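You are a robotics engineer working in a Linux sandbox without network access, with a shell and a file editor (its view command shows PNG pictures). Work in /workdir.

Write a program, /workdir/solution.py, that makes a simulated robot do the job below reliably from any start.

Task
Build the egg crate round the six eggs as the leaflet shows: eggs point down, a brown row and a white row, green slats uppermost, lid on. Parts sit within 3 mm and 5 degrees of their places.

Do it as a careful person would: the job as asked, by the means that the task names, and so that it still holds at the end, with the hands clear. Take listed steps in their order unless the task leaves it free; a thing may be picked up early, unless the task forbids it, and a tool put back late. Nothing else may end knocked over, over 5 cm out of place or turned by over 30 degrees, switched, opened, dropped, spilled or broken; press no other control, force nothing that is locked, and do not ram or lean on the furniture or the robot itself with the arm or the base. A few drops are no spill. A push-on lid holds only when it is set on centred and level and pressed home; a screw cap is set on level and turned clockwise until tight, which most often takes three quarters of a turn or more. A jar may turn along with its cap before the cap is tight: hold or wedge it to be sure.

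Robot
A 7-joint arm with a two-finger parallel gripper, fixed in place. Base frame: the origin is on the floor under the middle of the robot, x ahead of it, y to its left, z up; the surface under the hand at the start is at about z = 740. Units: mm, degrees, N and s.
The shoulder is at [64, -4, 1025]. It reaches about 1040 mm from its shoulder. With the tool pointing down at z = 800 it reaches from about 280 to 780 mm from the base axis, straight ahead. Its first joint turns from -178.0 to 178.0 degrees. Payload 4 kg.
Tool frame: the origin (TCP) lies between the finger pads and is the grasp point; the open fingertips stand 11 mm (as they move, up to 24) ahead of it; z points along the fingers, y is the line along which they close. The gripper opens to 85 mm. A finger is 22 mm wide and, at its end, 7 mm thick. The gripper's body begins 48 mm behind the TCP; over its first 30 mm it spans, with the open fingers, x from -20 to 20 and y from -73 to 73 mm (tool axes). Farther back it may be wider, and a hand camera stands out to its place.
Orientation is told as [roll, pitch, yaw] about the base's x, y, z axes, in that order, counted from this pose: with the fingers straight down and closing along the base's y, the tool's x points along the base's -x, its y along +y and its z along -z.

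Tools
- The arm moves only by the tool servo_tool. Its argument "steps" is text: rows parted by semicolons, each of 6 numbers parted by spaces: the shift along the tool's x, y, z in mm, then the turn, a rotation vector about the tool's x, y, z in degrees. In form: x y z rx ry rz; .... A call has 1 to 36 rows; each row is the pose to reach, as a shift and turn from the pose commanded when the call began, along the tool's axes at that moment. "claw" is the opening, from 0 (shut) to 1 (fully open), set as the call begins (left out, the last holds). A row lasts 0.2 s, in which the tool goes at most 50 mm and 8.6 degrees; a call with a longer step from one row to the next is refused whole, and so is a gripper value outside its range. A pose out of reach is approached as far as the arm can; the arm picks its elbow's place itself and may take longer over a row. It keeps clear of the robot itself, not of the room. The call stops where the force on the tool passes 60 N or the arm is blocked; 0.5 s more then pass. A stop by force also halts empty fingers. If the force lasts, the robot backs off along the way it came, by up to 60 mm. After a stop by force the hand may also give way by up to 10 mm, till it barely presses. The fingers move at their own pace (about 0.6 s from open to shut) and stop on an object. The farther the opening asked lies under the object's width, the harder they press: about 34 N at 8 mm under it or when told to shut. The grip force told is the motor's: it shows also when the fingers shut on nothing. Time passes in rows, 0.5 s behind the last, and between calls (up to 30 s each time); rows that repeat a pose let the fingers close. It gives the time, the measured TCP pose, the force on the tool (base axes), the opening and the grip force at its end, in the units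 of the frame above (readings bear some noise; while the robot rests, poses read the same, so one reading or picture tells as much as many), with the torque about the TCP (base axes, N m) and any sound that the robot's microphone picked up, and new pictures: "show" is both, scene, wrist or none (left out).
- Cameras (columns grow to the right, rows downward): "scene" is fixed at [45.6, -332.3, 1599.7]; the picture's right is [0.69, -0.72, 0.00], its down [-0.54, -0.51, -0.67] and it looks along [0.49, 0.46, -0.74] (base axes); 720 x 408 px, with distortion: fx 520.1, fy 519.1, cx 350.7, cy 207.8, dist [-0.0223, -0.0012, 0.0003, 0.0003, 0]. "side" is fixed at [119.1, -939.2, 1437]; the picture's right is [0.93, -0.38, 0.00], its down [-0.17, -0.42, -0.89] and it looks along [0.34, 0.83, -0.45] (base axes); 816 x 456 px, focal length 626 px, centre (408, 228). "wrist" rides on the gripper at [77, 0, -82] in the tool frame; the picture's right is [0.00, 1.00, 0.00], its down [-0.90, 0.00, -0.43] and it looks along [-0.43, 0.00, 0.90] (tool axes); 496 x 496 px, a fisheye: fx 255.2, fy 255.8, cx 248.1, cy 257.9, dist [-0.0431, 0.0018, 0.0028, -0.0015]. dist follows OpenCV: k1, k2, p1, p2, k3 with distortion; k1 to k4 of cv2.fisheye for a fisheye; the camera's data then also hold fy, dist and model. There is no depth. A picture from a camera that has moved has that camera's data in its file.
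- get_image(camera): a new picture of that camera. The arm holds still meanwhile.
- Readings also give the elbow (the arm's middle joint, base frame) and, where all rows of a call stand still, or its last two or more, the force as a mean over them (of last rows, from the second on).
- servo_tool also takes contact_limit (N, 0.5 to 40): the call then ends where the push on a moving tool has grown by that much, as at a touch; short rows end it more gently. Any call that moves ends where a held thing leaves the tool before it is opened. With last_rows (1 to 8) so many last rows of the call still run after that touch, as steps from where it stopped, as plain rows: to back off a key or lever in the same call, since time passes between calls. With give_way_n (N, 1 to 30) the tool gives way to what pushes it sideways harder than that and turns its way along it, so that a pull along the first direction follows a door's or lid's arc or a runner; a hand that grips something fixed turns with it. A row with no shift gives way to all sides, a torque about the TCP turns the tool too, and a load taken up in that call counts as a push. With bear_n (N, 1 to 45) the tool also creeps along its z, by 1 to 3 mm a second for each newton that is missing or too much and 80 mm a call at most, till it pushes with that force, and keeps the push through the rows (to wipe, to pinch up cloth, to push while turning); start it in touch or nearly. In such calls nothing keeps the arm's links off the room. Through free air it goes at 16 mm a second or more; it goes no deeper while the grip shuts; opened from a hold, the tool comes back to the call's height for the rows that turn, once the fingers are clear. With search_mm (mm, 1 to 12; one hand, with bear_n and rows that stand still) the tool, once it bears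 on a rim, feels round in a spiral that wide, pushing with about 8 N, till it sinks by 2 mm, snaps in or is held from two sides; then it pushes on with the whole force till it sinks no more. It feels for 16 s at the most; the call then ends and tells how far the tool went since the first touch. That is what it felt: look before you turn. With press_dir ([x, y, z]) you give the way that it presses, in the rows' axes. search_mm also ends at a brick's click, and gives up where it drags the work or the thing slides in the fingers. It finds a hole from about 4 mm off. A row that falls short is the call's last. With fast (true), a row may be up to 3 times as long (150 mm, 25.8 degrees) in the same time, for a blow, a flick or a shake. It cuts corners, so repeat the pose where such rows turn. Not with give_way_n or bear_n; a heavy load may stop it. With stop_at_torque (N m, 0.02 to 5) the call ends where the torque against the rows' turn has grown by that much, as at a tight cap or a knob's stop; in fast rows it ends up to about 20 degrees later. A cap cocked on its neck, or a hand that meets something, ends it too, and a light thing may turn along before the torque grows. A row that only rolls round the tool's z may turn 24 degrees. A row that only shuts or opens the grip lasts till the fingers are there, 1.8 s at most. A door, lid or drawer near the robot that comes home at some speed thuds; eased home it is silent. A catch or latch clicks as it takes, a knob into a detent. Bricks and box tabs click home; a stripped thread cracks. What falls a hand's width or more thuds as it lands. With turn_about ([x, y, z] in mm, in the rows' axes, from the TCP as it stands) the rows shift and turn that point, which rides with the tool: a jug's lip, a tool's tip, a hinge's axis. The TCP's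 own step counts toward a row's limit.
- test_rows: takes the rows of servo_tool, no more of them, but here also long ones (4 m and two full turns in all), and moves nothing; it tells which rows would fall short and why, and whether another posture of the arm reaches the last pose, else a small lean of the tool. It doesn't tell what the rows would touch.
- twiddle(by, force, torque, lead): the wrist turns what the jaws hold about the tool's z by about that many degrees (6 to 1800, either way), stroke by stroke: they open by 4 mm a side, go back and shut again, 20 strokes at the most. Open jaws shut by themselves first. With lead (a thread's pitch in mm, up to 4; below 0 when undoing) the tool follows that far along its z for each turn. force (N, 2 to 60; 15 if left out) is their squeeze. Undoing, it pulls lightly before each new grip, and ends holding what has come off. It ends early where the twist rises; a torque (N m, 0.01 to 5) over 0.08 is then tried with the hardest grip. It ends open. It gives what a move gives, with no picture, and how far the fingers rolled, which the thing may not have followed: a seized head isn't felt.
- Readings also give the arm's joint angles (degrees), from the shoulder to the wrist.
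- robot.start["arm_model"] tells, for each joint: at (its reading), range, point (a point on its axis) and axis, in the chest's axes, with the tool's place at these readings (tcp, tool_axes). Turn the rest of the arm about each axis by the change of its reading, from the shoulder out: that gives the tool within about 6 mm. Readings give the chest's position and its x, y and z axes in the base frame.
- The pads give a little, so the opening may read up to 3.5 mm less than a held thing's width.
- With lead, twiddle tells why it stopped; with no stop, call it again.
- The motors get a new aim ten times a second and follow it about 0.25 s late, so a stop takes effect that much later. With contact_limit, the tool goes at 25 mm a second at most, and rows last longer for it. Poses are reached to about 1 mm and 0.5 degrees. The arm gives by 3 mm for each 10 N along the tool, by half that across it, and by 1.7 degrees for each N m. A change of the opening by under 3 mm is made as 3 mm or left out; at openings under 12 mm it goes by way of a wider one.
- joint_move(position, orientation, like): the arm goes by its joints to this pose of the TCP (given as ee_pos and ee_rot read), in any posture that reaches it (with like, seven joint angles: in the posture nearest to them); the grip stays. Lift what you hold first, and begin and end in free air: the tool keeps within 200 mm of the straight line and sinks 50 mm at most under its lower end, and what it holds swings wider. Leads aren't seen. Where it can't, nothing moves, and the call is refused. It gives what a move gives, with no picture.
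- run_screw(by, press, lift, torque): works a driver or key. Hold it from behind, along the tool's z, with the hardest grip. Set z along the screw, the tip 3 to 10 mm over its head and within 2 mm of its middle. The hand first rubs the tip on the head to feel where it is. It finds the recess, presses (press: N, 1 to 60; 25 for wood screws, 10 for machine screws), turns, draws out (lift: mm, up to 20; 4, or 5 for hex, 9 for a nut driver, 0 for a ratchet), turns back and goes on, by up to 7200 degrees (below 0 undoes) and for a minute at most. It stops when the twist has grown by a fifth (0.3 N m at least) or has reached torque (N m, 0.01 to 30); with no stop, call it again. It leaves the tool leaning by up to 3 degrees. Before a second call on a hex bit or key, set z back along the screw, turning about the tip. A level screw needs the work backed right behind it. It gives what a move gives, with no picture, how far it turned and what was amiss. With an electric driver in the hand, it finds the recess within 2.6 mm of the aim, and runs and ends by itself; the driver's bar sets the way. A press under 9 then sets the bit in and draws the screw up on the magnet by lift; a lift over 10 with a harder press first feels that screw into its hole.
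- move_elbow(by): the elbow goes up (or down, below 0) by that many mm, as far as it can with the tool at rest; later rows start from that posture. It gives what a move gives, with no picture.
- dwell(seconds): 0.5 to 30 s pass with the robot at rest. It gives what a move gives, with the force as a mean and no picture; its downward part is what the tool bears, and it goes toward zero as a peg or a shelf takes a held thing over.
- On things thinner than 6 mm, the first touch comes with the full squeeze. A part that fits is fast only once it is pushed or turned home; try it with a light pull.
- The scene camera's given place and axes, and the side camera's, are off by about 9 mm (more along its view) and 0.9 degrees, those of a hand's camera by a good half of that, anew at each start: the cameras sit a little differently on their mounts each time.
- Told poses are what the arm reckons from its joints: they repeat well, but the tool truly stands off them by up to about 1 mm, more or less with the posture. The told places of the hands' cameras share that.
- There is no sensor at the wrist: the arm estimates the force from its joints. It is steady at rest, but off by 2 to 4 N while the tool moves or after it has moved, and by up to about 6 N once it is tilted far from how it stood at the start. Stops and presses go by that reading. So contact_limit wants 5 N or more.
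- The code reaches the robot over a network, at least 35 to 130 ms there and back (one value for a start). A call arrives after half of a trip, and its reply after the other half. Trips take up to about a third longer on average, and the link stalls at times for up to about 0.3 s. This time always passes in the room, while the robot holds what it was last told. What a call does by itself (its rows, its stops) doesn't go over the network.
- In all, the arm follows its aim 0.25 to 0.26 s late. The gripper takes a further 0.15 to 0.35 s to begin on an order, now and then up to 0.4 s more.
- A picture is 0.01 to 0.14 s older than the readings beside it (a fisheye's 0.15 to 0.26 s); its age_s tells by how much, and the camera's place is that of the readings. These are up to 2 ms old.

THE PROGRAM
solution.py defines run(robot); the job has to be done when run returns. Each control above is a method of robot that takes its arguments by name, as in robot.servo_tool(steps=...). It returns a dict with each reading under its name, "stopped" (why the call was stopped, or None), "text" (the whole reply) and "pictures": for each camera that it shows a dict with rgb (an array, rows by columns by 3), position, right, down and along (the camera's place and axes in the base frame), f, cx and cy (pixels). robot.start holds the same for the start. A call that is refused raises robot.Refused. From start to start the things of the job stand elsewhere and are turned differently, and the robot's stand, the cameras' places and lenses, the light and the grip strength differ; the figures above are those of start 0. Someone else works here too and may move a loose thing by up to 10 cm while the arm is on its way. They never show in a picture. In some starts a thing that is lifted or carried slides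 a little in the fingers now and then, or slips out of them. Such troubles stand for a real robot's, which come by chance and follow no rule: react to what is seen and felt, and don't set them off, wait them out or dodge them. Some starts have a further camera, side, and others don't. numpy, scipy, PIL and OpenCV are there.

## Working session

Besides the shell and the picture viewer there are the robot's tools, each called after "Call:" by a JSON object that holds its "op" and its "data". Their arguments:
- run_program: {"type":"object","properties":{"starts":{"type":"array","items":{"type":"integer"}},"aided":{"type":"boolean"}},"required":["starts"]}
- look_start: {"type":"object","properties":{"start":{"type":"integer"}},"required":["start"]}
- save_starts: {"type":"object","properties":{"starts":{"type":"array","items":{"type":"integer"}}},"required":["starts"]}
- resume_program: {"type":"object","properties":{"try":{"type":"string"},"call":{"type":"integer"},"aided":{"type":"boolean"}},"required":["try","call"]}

Start 0 reads:
time_s: 0.0
ee_pos: [354.0, 312.5, 1045.0]
ee_rot: [0.0, 0.0, 0.0]
ft_force: [0.0, 0.0, 0.0]
torque: [0.0, 0.0, 0.0]
grip_width: 85.2
grasp_force: 0.1
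joint angles: [41.4, 17.3, -7.1, 86.1, 2.1, 76.7, 131.4]
elbow: [157.0, 78.1, 1427.0]
chest position: [0.1, -0.1, 1024.8]
chest axes: [[1.0, 0.0, 0.0], [0.0, 1.0, 0.0], [0.0, 0.0, 1.0]]
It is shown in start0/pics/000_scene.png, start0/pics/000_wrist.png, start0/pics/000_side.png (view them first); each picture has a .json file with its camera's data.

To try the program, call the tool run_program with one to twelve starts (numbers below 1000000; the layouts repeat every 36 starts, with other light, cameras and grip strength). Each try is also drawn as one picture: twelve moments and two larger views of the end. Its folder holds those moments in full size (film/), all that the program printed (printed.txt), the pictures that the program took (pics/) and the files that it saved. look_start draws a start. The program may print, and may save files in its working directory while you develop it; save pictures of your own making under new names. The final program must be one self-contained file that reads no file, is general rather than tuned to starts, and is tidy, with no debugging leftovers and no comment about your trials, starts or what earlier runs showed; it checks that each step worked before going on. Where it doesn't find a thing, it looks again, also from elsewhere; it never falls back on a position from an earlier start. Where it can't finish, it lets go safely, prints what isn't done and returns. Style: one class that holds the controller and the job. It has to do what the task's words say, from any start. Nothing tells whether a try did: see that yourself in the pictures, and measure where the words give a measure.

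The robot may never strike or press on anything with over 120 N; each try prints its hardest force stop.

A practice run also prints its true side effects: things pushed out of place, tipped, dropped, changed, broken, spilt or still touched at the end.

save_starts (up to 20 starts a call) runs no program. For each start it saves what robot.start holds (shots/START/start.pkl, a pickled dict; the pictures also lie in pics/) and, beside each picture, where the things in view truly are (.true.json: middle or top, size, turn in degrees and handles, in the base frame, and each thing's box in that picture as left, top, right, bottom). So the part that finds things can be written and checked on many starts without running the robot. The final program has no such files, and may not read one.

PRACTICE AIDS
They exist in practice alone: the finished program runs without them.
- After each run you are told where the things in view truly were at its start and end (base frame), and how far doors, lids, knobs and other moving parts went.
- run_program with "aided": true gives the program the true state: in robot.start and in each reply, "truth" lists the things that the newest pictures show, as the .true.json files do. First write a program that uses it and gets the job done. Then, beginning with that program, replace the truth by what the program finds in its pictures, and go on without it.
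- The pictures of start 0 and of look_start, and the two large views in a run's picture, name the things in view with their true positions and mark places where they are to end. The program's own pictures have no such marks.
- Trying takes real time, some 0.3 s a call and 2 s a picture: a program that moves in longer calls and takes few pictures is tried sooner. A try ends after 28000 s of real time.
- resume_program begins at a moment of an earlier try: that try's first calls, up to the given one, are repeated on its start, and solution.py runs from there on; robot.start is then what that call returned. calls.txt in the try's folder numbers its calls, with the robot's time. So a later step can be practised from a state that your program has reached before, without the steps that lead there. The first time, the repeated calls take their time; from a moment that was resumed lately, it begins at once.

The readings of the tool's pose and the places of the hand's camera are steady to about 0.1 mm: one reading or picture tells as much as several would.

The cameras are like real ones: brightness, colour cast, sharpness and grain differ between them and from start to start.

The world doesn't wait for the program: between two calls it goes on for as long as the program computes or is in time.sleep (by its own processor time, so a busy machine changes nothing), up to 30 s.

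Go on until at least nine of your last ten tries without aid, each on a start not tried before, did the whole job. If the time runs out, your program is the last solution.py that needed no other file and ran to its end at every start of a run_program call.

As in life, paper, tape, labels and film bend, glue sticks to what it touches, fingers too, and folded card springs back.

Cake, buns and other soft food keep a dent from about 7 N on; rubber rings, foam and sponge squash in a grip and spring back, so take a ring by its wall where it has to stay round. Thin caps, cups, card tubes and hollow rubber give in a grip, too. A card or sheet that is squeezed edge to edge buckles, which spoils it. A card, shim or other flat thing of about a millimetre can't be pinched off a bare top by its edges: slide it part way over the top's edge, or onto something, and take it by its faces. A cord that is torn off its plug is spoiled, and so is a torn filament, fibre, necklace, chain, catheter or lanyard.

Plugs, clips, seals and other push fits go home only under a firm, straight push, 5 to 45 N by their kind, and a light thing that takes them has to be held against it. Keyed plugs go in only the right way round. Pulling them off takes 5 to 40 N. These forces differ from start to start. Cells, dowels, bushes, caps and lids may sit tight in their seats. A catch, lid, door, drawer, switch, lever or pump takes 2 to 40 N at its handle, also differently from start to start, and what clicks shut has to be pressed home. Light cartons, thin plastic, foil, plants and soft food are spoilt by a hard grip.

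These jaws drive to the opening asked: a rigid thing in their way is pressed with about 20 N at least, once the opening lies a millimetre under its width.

```bash
cd /workdir; ls -laR . | head -50; nproc; free -g; python3 -c "import cv2, numpy, scipy; print(cv2.__version__, numpy.__version__, scipy.__version__)"
```

```text
.:
total 16
drwxr-xr-x  4 agent agent 4096 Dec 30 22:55 .
drwxr-xr-x 22 root  root  4096 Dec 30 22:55 ..
drwxr-xr-x  2 agent agent 4096 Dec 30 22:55 pics
drwxr-xr-x  3 agent agent 4096 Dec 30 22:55 start0

./pics:
total 8
drwxr-xr-x 2 agent agent 4096 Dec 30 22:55 .
drwxr-xr-x 4 agent agent 4096 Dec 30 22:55 ..

./start0:
total 12
drwxr-xr-x 3 agent agent 4096 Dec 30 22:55 .
drwxr-xr-x 4 agent agent 4096 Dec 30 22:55 ..
drwxr-xr-x 2 agent agent 4096 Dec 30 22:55 pics

./start0/pics:
total 1380
drwxr-xr-x 2 agent agent   4096 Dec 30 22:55 .
drwxr-xr-x 3 agent agent   4096 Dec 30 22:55 ..
-rw-r--r-- 1 agent agent    274 Jan  1  1970 000_scene.json
-rw-r--r-- 1 agent agent 452763 Jan  1  1970 000_scene.png
-rw-r--r-- 1 agent agent    196 Jan  1  1970 000_side.json
-rw-r--r-- 1 agent agent 570889 Jan  1  1970 000_side.png
-rw-r--r-- 1 agent agent    271 Jan  1  1970 000_wrist.json
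-rw-r--r-- 1 agent agent 364236 Jan  1  1970 000_wrist.png
2
               total        used        free      shared  buff/cache   available
Mem:               3           0           3           0           0           3
Swap:              0           0           0
4.12.0 2.3.5 1.16.1
```

View /workdir/start0/pics/000_scene.png

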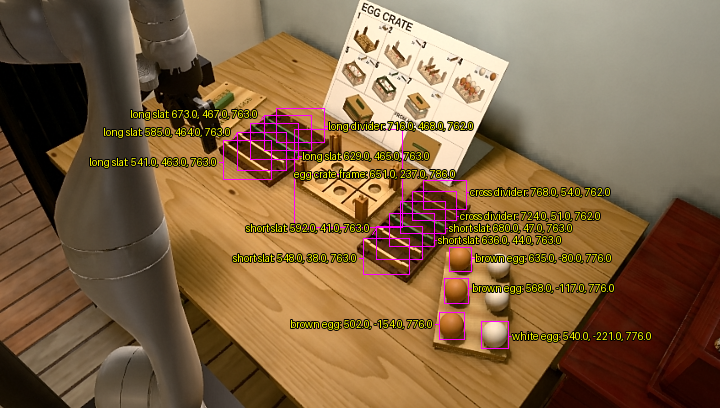

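View /workdir/start0/pics/000_wrist.png

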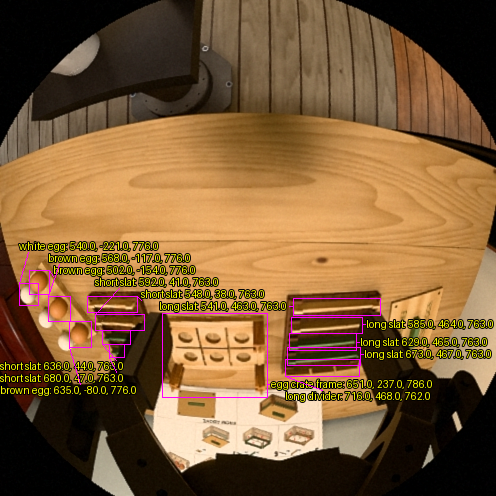

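View /workdir/start0/pics/000_side.png

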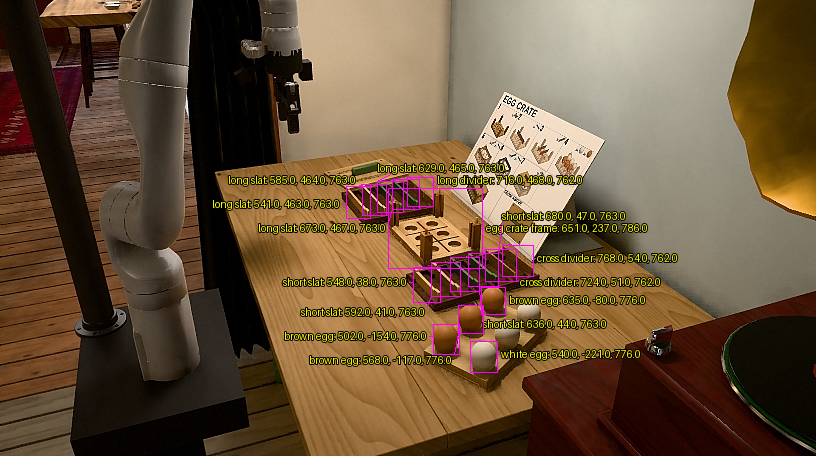

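Call:
{"op": "save_starts", "data": {"starts": [0,1,2,3,4,5,6,7,8,9,10,11]}}

```text
shots/0: start.pkl, pics/000_scene.true.json, pics/000_wrist.true.json, pics/000_side.true.json
shots/1: start.pkl, pics/000_scene.true.json, pics/000_wrist.true.json, pics/000_side.true.json
shots/2: start.pkl, pics/000_scene.true.json, pics/000_wrist.true.json, pics/000_side.true.json
shots/3: start.pkl, pics/000_scene.true.json, pics/000_wrist.true.json, pics/000_side.true.json
shots/4: start.pkl, pics/000_scene.true.json, pics/000_wrist.true.json, pics/000_side.true.json
shots/5: start.pkl, pics/000_scene.true.json, pics/000_wrist.true.json, pics/000_side.true.json
shots/6: start.pkl, pics/000_scene.true.json, pics/000_wrist.true.json, pics/000_side.true.json
shots/7: start.pkl, pics/000_scene.true.json, pics/000_wrist.true.json, pics/000_side.true.json
shots/8: start.pkl, pics/000_scene.true.json, pics/000_wrist.true.json, pics/000_side.true.json
shots/9: start.pkl, pics/000_scene.true.json, pics/000_wrist.true.json, pics/000_side.true.json
shots/10: start.pkl, pics/000_scene.true.json, pics/000_wrist.true.json, pics/000_side.true.json
shots/11: start.pkl, pics/000_scene.true.json, pics/000_wrist.true.json, pics/000_side.true.json
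```

```bash
cd /workdir; cat start0/pics/*.json; ls -R shots | head -40; ls pics
```

```text
{"position": [45.6, -332.3, 1599.7], "right": [0.6889, -0.7249, 0.0], "down": [-0.5371, -0.5105, -0.6715], "along": [0.4867, 0.4626, -0.741], "f": 520.1, "cx": 350.7, "cy": 207.8, "fy": 519.1, "dist": [-0.0223, -0.0012, 0.0003, 0.0003, 0], "model": "radial", "age_s": 0.132}{"position": [119.1, -939.2, 1437.0], "right": [0.9255, -0.3787, 0.0], "down": [-0.1707, -0.4171, -0.8927], "along": [0.3381, 0.8262, -0.4507], "f": 626.4, "cx": 408.0, "cy": 228.0, "age_s": 0.12}{"position": [277.1, 312.4, 1127.7], "right": [0.0016, 1.0, 0.0002], "down": [0.9029, -0.0014, 0.4298], "along": [0.4298, -0.0005, -0.9029], "f": 255.2, "cx": 248.1, "cy": 257.9, "fy": 255.8, "dist": [-0.0431, 0.0018, 0.0028, -0.0015], "model": "fisheye", "age_s": 0.199}shots:
0
1
10
11
2
3
4
5
6
7
8
9

shots/0:
pics
start.pkl

shots/0/pics:
000_scene.json
000_scene.png
000_scene.true.json
000_side.json
000_side.png
000_side.true.json
000_wrist.json
000_wrist.png
000_wrist.true.json

shots/1:
pics
start.pkl

shots/1/pics:
000_scene.json
000_scene.png
000_scene.true.json
000_side.json
000_side.png
000_side.true.json
```

```bash
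cd /workdir; cat shots/0/pics/000_scene.true.json; echo; cat shots/0/pics/000_wrist.true.json; echo; python3 -c "
import pickle
d=pickle.load(open('shots/0/start.pkl','rb'))
for k,v in d.items():
    if k=='pictures':
        for c,p in v.items(): print(c,{a:(b if a!='rgb' else b.shape) for a,b in p.items()})
    else: print(k,v)
"
```

```text
{"time_s": 0.0, "things": [{"name": "egg crate frame", "centre": [651.0, 237.0, 786.0], "size": [196.0, 140.0, 93.0], "yaw": -87.0, "tilt": 0, "foot_top_z": [740.0, 833.0], "box": [294, 129, 402, 227]}, {"name": "long slat", "centre": [541.0, 463.0, 763.0], "size": [165.0, 6.0, 30.0], "yaw": -88.0, "tilt": 0, "foot_top_z": [748.0, 778.0], "box": [223, 140, 271, 179]}, {"name": "short slat", "centre": [548.0, 38.0, 763.0], "size": [109.0, 6.0, 30.0], "yaw": -86.0, "tilt": 0, "foot_top_z": [748.0, 778.0], "box": [363, 238, 409, 274]}, {"name": "long slat", "centre": [585.0, 464.0, 763.0], "size": [165.0, 6.0, 30.0], "yaw": -88.0, "tilt": 0, "foot_top_z": [748.0, 778.0], "box": [237, 132, 286, 170]}, {"name": "short slat", "centre": [592.0, 41.0, 763.0], "size": [109.0, 6.0, 30.0], "yaw": -86.0, "tilt": 0, "foot_top_z": [748.0, 778.0], "box": [376, 226, 422, 259]}, {"name": "long slat", "centre": [629.0, 465.0, 763.0], "size": [165.0, 6.0, 30.0], "yaw": -88.0, "tilt": 0, "foot_top_z": [748.0, 778.0], "box": [250, 123, 298, 159]}, {"name": "short slat", "centre": [636.0, 44.0, 763.0], "size": [109.0, 6.0, 30.0], "yaw": -86.0, "tilt": 0, "foot_top_z": [748.0, 778.0], "box": [389, 213, 434, 246]}, {"name": "long slat", "centre": [673.0, 467.0, 763.0], "size": [165.0, 6.0, 30.0], "yaw": -88.0, "tilt": 0, "foot_top_z": [748.0, 778.0], "box": [264, 115, 311, 150]}, {"name": "short slat", "centre": [680.0, 47.0, 763.0], "size": [109.0, 6.0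, 30.0], "yaw": -86.0, "tilt": 0, "foot_top_z": [748.0, 778.0], "box": [400, 201, 445, 233]}, {"name": "long divider", "centre": [716.0, 468.0, 762.0], "size": [166.0, 4.0, 28.0], "yaw": -88.0, "tilt": 0, "foot_top_z": [748.0, 776.0], "box": [276, 108, 324, 142]}, {"name": "cross divider", "centre": [724.0, 51.0, 762.0], "size": [110.0, 4.0, 28.0], "yaw": -86.0, "tilt": 0, "foot_top_z": [748.0, 776.0], "box": [412, 191, 456, 220]}, {"name": "cross divider", "centre": [768.0, 54.0, 762.0], "size": [110.0, 4.0, 28.0], "yaw": -86.0, "tilt": 0, "foot_top_z": [748.0, 776.0], "box": [423, 180, 466, 209]}, {"name": "brown egg", "centre": [502.0, -154.0, 776.0], "size": [43.0, 43.0, 56.0], "yaw": -61.0, "tilt": 0, "foot_top_z": [748.0, 804.0], "box": [439, 312, 464, 339]}, {"name": "brown egg", "centre": [568.0, -117.0, 776.0], "size": [43.0, 43.0, 56.0], "yaw": -61.0, "tilt": 0, "foot_top_z": [748.0, 804.0], "box": [444, 278, 468, 303]}, {"name": "brown egg", "centre": [635.0, -80.0, 776.0], "size": [43.0, 43.0, 56.0], "yaw": -61.0, "tilt": 0, "foot_top_z": [748.0, 804.0], "box": [449, 247, 471, 271]}, {"name": "white egg", "centre": [540.0, -221.0, 776.0], "size": [43.0, 43.0, 56.0], "yaw": -61.0, "tilt": 0, "foot_top_z": [748.0, 804.0], "box": [481, 321, 508, 348]}]}
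{"time_s": 0.0, "things": [{"name": "egg crate frame", "centre": [651.0, 237.0, 786.0], "size": [196.0, 140.0, 93.0], "yaw": -87.0, "tilt": 0, "foot_top_z": [740.0, 833.0], "box": [162, 313, 267, 397]}, {"name": "long slat", "centre": [541.0, 463.0, 763.0], "size": [165.0, 6.0, 30.0], "yaw": -88.0, "tilt": 0, "foot_top_z": [748.0, 778.0], "box": [293, 298, 380, 315]}, {"name": "short slat", "centre": [548.0, 38.0, 763.0], "size": [109.0, 6.0, 30.0], "yaw": -86.0, "tilt": 0, "foot_top_z": [748.0, 778.0], "box": [87, 296, 137, 312]}, {"name": "long slat", "centre": [585.0, 464.0, 763.0], "size": [165.0, 6.0, 30.0], "yaw": -88.0, "tilt": 0, "foot_top_z": [748.0, 778.0], "box": [291, 317, 362, 333]}, {"name": "short slat", "centre": [592.0, 41.0, 763.0], "size": [109.0, 6.0, 30.0], "yaw": -86.0, "tilt": 0, "foot_top_z": [748.0, 778.0], "box": [95, 314, 144, 330]}, {"name": "long slat", "centre": [629.0, 465.0, 763.0], "size": [165.0, 6.0, 30.0], "yaw": -88.0, "tilt": 0, "foot_top_z": [748.0, 778.0], "box": [289, 333, 356, 350]}, {"name": "short slat", "centre": [636.0, 44.0, 763.0], "size": [109.0, 6.0, 30.0], "yaw": -86.0, "tilt": 0, "foot_top_z": [748.0, 778.0], "box": [102, 330, 130, 344]}, {"name": "long slat", "centre": [673.0, 467.0, 763.0], "size": [165.0, 6.0, 30.0], "yaw": -88.0, "tilt": 0, "foot_top_z": [748.0, 778.0], "box": [287, 347, 360, 365]}, {"name": "short slat", "centre": [680.0, 47.0, 763.0], "size": [109.0, 6.0, 30.0], "yaw": -86.0, "tilt": 0, "foot_top_z": [748.0, 778.0], "box": [109, 344, 124, 357]}, {"name": "long divider", "centre": [716.0, 468.0, 762.0], "size": [166.0, 4.0, 28.0], "yaw": -88.0, "tilt": 0, "foot_top_z": [748.0, 776.0], "box": [285, 359, 359, 376]}, {"name": "cross divider", "centre": [724.0, 51.0, 762.0], "size": [110.0, 4.0, 28.0],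 "yaw": -86.0, "tilt": 0, "foot_top_z": [748.0, 776.0]}, {"name": "cross divider", "centre": [768.0, 54.0, 762.0], "size": [110.0, 4.0, 28.0], "yaw": -86.0, "tilt": 0, "foot_top_z": [748.0, 776.0]}, {"name": "brown egg", "centre": [502.0, -154.0, 776.0], "size": [43.0, 43.0, 56.0], "yaw": -61.0, "tilt": 0, "foot_top_z": [748.0, 804.0], "box": [29, 270, 49, 294]}, {"name": "brown egg", "centre": [568.0, -117.0, 776.0], "size": [43.0, 43.0, 56.0], "yaw": -61.0, "tilt": 0, "foot_top_z": [748.0, 804.0], "box": [48, 296, 70, 321]}, {"name": "brown egg", "centre": [635.0, -80.0, 776.0], "size": [43.0, 43.0, 56.0], "yaw": -61.0, "tilt": 0, "foot_top_z": [748.0, 804.0], "box": [69, 321, 91, 347]}, {"name": "white egg", "centre": [540.0, -221.0, 776.0], "size": [43.0, 43.0, 56.0], "yaw": -61.0, "tilt": 0, "foot_top_z": [748.0, 804.0], "box": [19, 283, 38, 305]}]}
stopped None
text time_s: 0.0
ee_pos: [354.0, 312.5, 1045.0]
ee_rot: [0.0, 0.0, 0.0]
ft_force: [0.0, 0.0, 0.0]
torque: [0.0, 0.0, 0.0]
grip_width: 85.2
grasp_force: 0.1
joint angles: [41.4, 17.3, -7.1, 86.1, 2.1, 76.7, 131.4]
elbow: [157.0, 78.1, 1427.0]
chest position: [0.1, -0.1, 1024.8]
chest axes: [[1.0, 0.0, 0.0], [0.0, 1.0, 0.0], [0.0, 0.0, 1.0]]
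time_s 0.0
ee_pos [354.0, 312.5, 1045.0]
ee_rot [0.0, 0.0, 0.0]
ft_force [0.0, 0.0, 0.0]
torque [0.0, 0.0, 0.0]
grip_width 85.2
grasp_force 0.1
joint angles [41.4, 17.3, -7.1, 86.1, 2.1, 76.7, 131.4]
elbow [157.0, 78.1, 1427.0]
chest position [0.1, -0.1, 1024.8]
chest axes [[1.0, 0.0, 0.0], [0.0, 1.0, 0.0], [0.0, 0.0, 1.0]]
scene {'position': array([  45.6, -332.3, 1599.7]), 'right': array([ 0.6889, -0.7249,  0.    ]), 'down': array([-0.5371, -0.5105, -0.6715]), 'along': array([ 0.4867,  0.4626, -0.741 ]), 'f': 520.1, 'cx': 350.7, 'cy': 207.8, 'fy': 519.1, 'dist': array([-0.0223, -0.0012,  0.0003,  0.0003,  0.    ]), 'model': 'radial', 'age_s': 0.132, 'rgb': (408, 720, 3)}
wrist {'position': array([ 277.1,  312.4, 1127.7]), 'right': array([1.6e-03, 1.0e+00, 2.0e-04]), 'down': array([ 0.9029, -0.0014,  0.4298]), 'along': array([ 4.298e-01, -5.000e-04, -9.029e-01]), 'f': 255.2, 'cx': 248.1, 'cy': 257.9, 'fy': 255.8, 'dist': array([-0.0431,  0.0018,  0.0028, -0.0015]), 'model': 'fisheye', 'age_s': 0.199, 'rgb': (496, 496, 3)}
side {'position': array([ 119.1, -939.2, 1437. ]), 'right': array([ 0.9255, -0.3787,  0.    ]), 'down': array([-0.1707, -0.4171, -0.8927]), 'along': array([ 0.3381,  0.8262, -0.4507]), 'f': 626.4, 'cx': 408.0, 'cy': 228.0, 'age_s': 0.12, 'rgb': (456, 816, 3)}
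arm_model {'at': [41.37, 17.33, -7.1, 86.13, 2.13, 76.69, 131.38], 'range': [[-175.0, 175.0], [-126.0, 126.0], [-175.0, 175.0], [2.0, 145.0], [-175.0, 175.0], [-117.0, 117.0], [-175.0, 175.0]], 'point': [[60.0, 0.0, -128.4], [63.6, -4.0, 0.0], [114.8, 32.6, 200.8], [157.0, 78.3, 401.9], [286.3, 234.8, 354.1], [354.2, 312.3, 329.7], [354.0, 312.5, 162.3]], 'axis': [[0.0, 0.0, 1.0], [-0.661, 0.7504, 0.0], [-0.2235, -0.1968, -0.9546], [-0.7445, 0.6666, 0.0368], [-0.6428, -0.7306, 0.2304], [-0.7507, 0.6607, 0.0007], [0.0005, -0.0004, 1.0]], 'slides': [False, False, False, False, False, False, False], 'tcp': [353.9, 312.5, 20.2], 'tool_axes': [[-1.0, -0.0006, 0.0005], [-0.0006, 1.0, 0.0004], [-0.0005, 0.0004, -1.0]]}
```

```bash
cd /workdir; mkdir -p v; python3 -c "
import cv2, numpy as np
ims=[cv2.imread(f'shots/{i}/pics/000_scene.png') for i in range(12)]
print([i.shape for i in ims])
ims=[cv2.resize(i,(720,408)) for i in ims]
cv2.imwrite('v/a.png',np.vstack([np.hstack(ims[r*2:r*2+2]) for r in range(3)]))
cv2.imwrite('v/b.png',np.vstack([np.hstack(ims[6+r*2:6+r*2+2]) for r in range(3)]))
im=cv2.imread('shots/0/pics/000_scene.png')
cv2.imwrite('v/c.png',cv2.resize(im[0:380,180:560],None,fx=3.5,fy=3.5,interpolation=cv2.INTER_CUBIC))
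"
```

```text
[(408, 720, 3), (408, 720, 3), (408, 720, 3), (408, 720, 3), (408, 720, 3), (408, 720, 3), (408, 720, 3), (408, 720, 3), (408, 720, 3), (408, 720, 3), (408, 720, 3), (408, 720, 3)]
```

View /workdir/v/a.png

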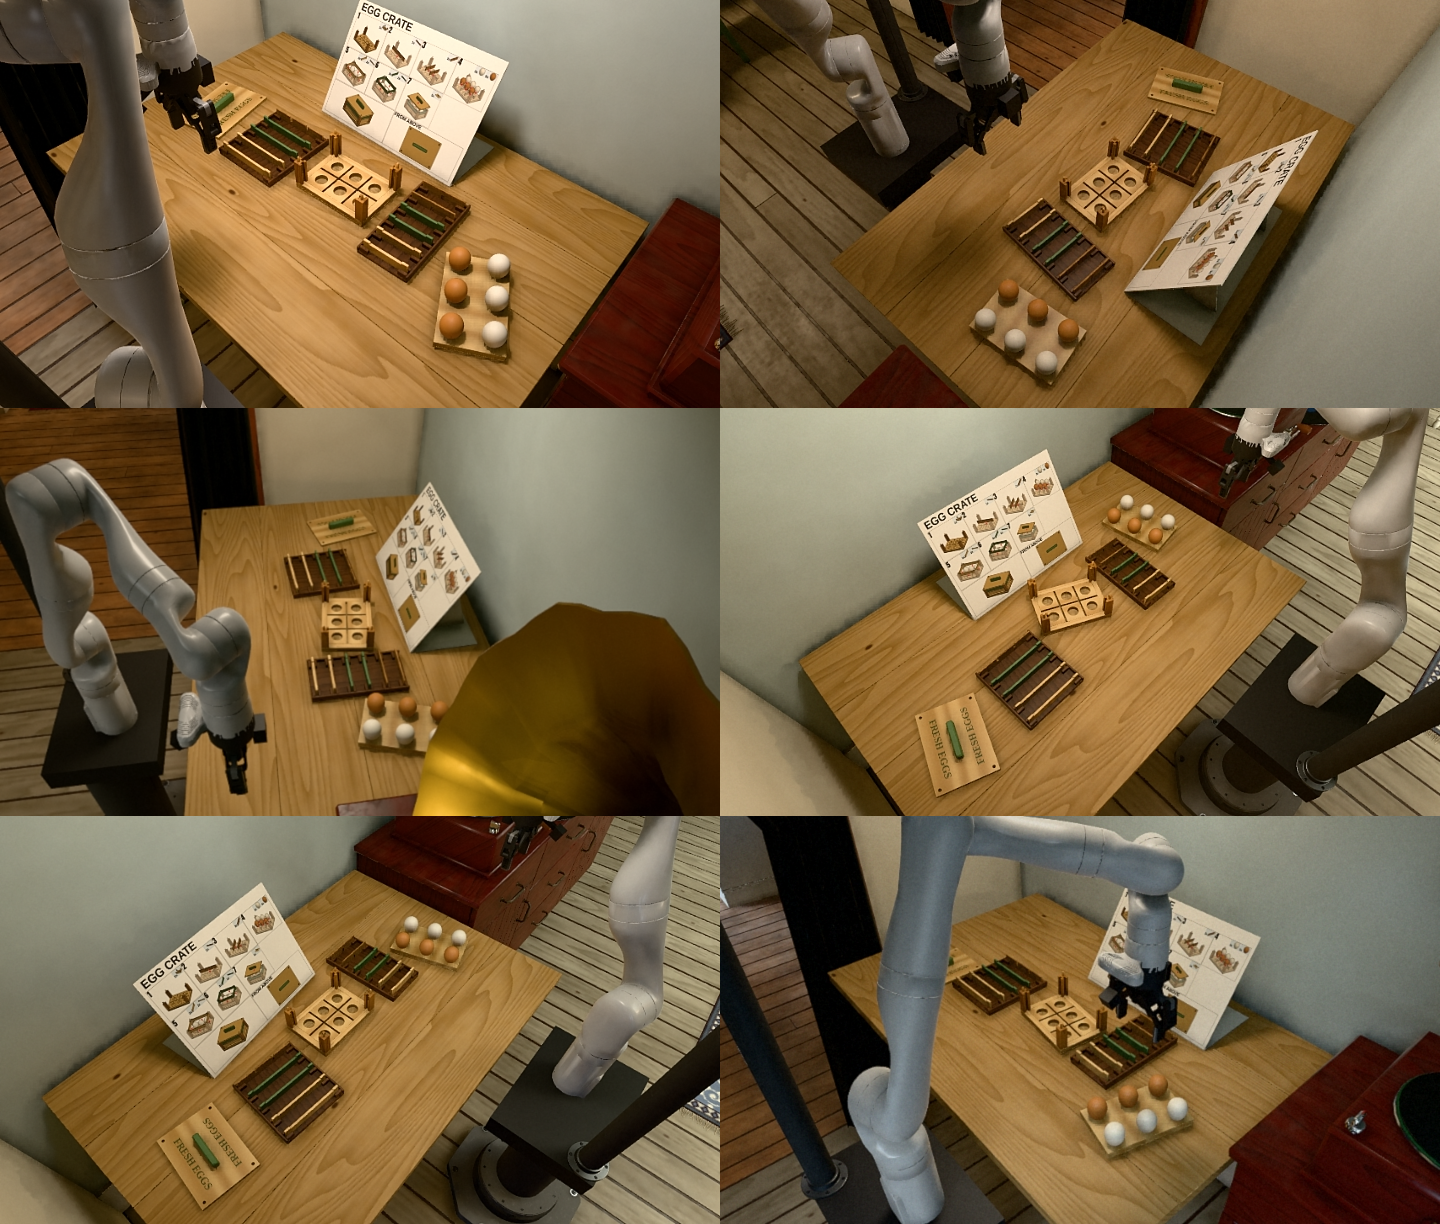

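View /workdir/v/b.png

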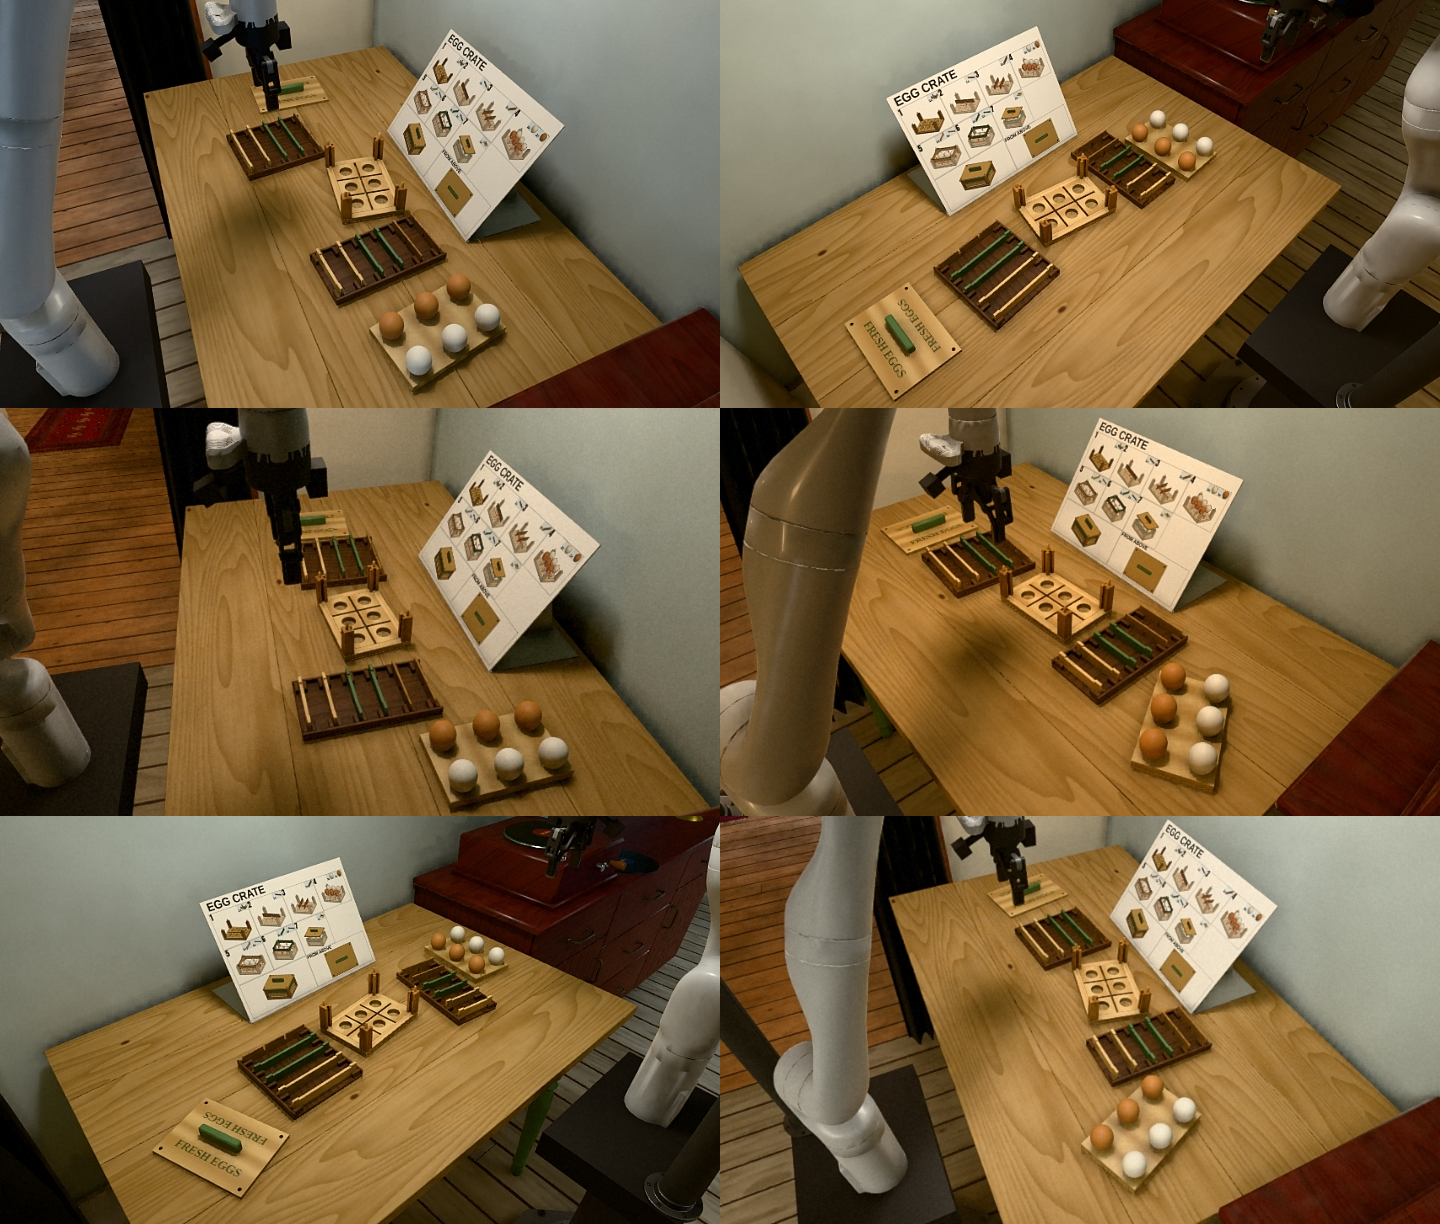

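View /workdir/v/c.png

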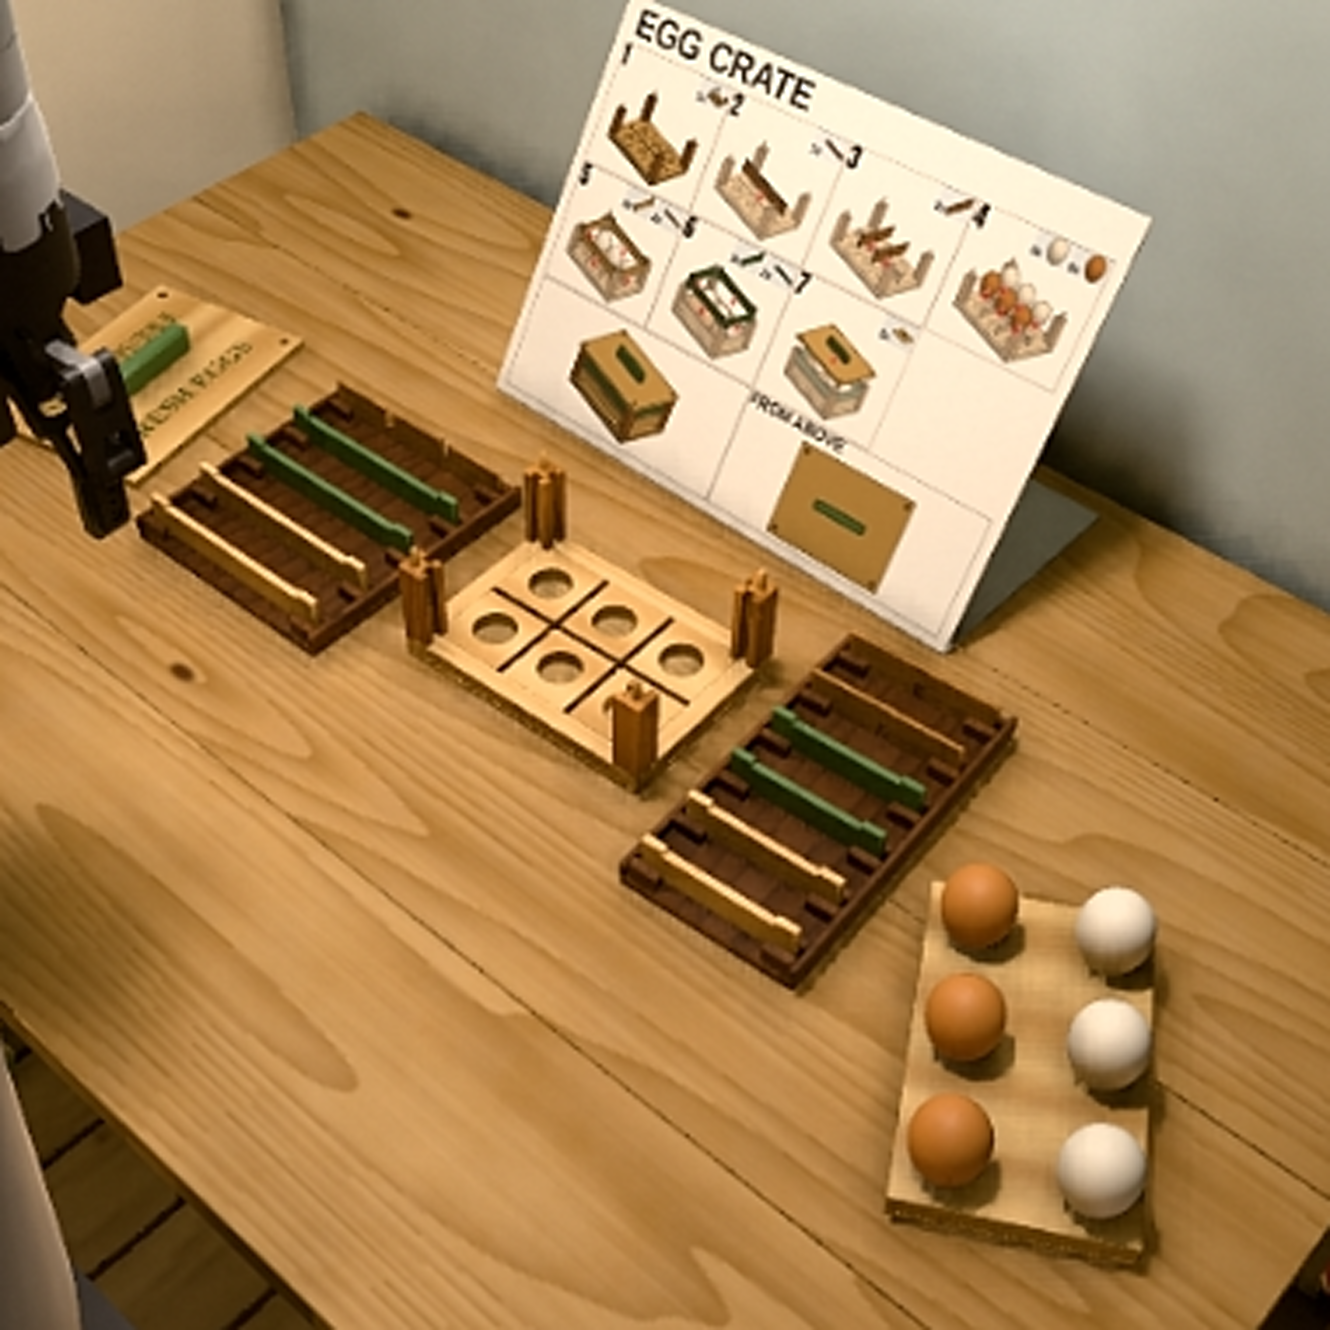

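Call:
{"op": "save_starts", "data": {"starts": [12,13,14,15,16,17,18,19,20,21,22,23]}}

```text
shots/12: start.pkl, pics/000_scene.true.json, pics/000_wrist.true.json, pics/000_side.true.json
shots/13: start.pkl, pics/000_scene.true.json, pics/000_wrist.true.json, pics/000_side.true.json
shots/14: start.pkl, pics/000_scene.true.json, pics/000_wrist.true.json, pics/000_side.true.json
shots/15: start.pkl, pics/000_scene.true.json, pics/000_wrist.true.json, pics/000_side.true.json
shots/16: start.pkl, pics/000_scene.true.json, pics/000_wrist.true.json, pics/000_side.true.json
shots/17: start.pkl, pics/000_scene.true.json, pics/000_wrist.true.json, pics/000_side.true.json
shots/18: start.pkl, pics/000_scene.true.json, pics/000_wrist.true.json, pics/000_side.true.json
shots/19: start.pkl, pics/000_scene.true.json, pics/000_wrist.true.json, pics/000_side.true.json
shots/20: start.pkl, pics/000_scene.true.json, pics/000_wrist.true.json, pics/000_side.true.json
shots/21: start.pkl, pics/000_scene.true.json, pics/000_wrist.true.json, pics/000_side.true.json
shots/22: start.pkl, pics/000_scene.true.json, pics/000_wrist.true.json, pics/000_side.true.json
shots/23: start.pkl, pics/000_scene.true.json, pics/000_wrist.true.json, pics/000_side.true.json
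```

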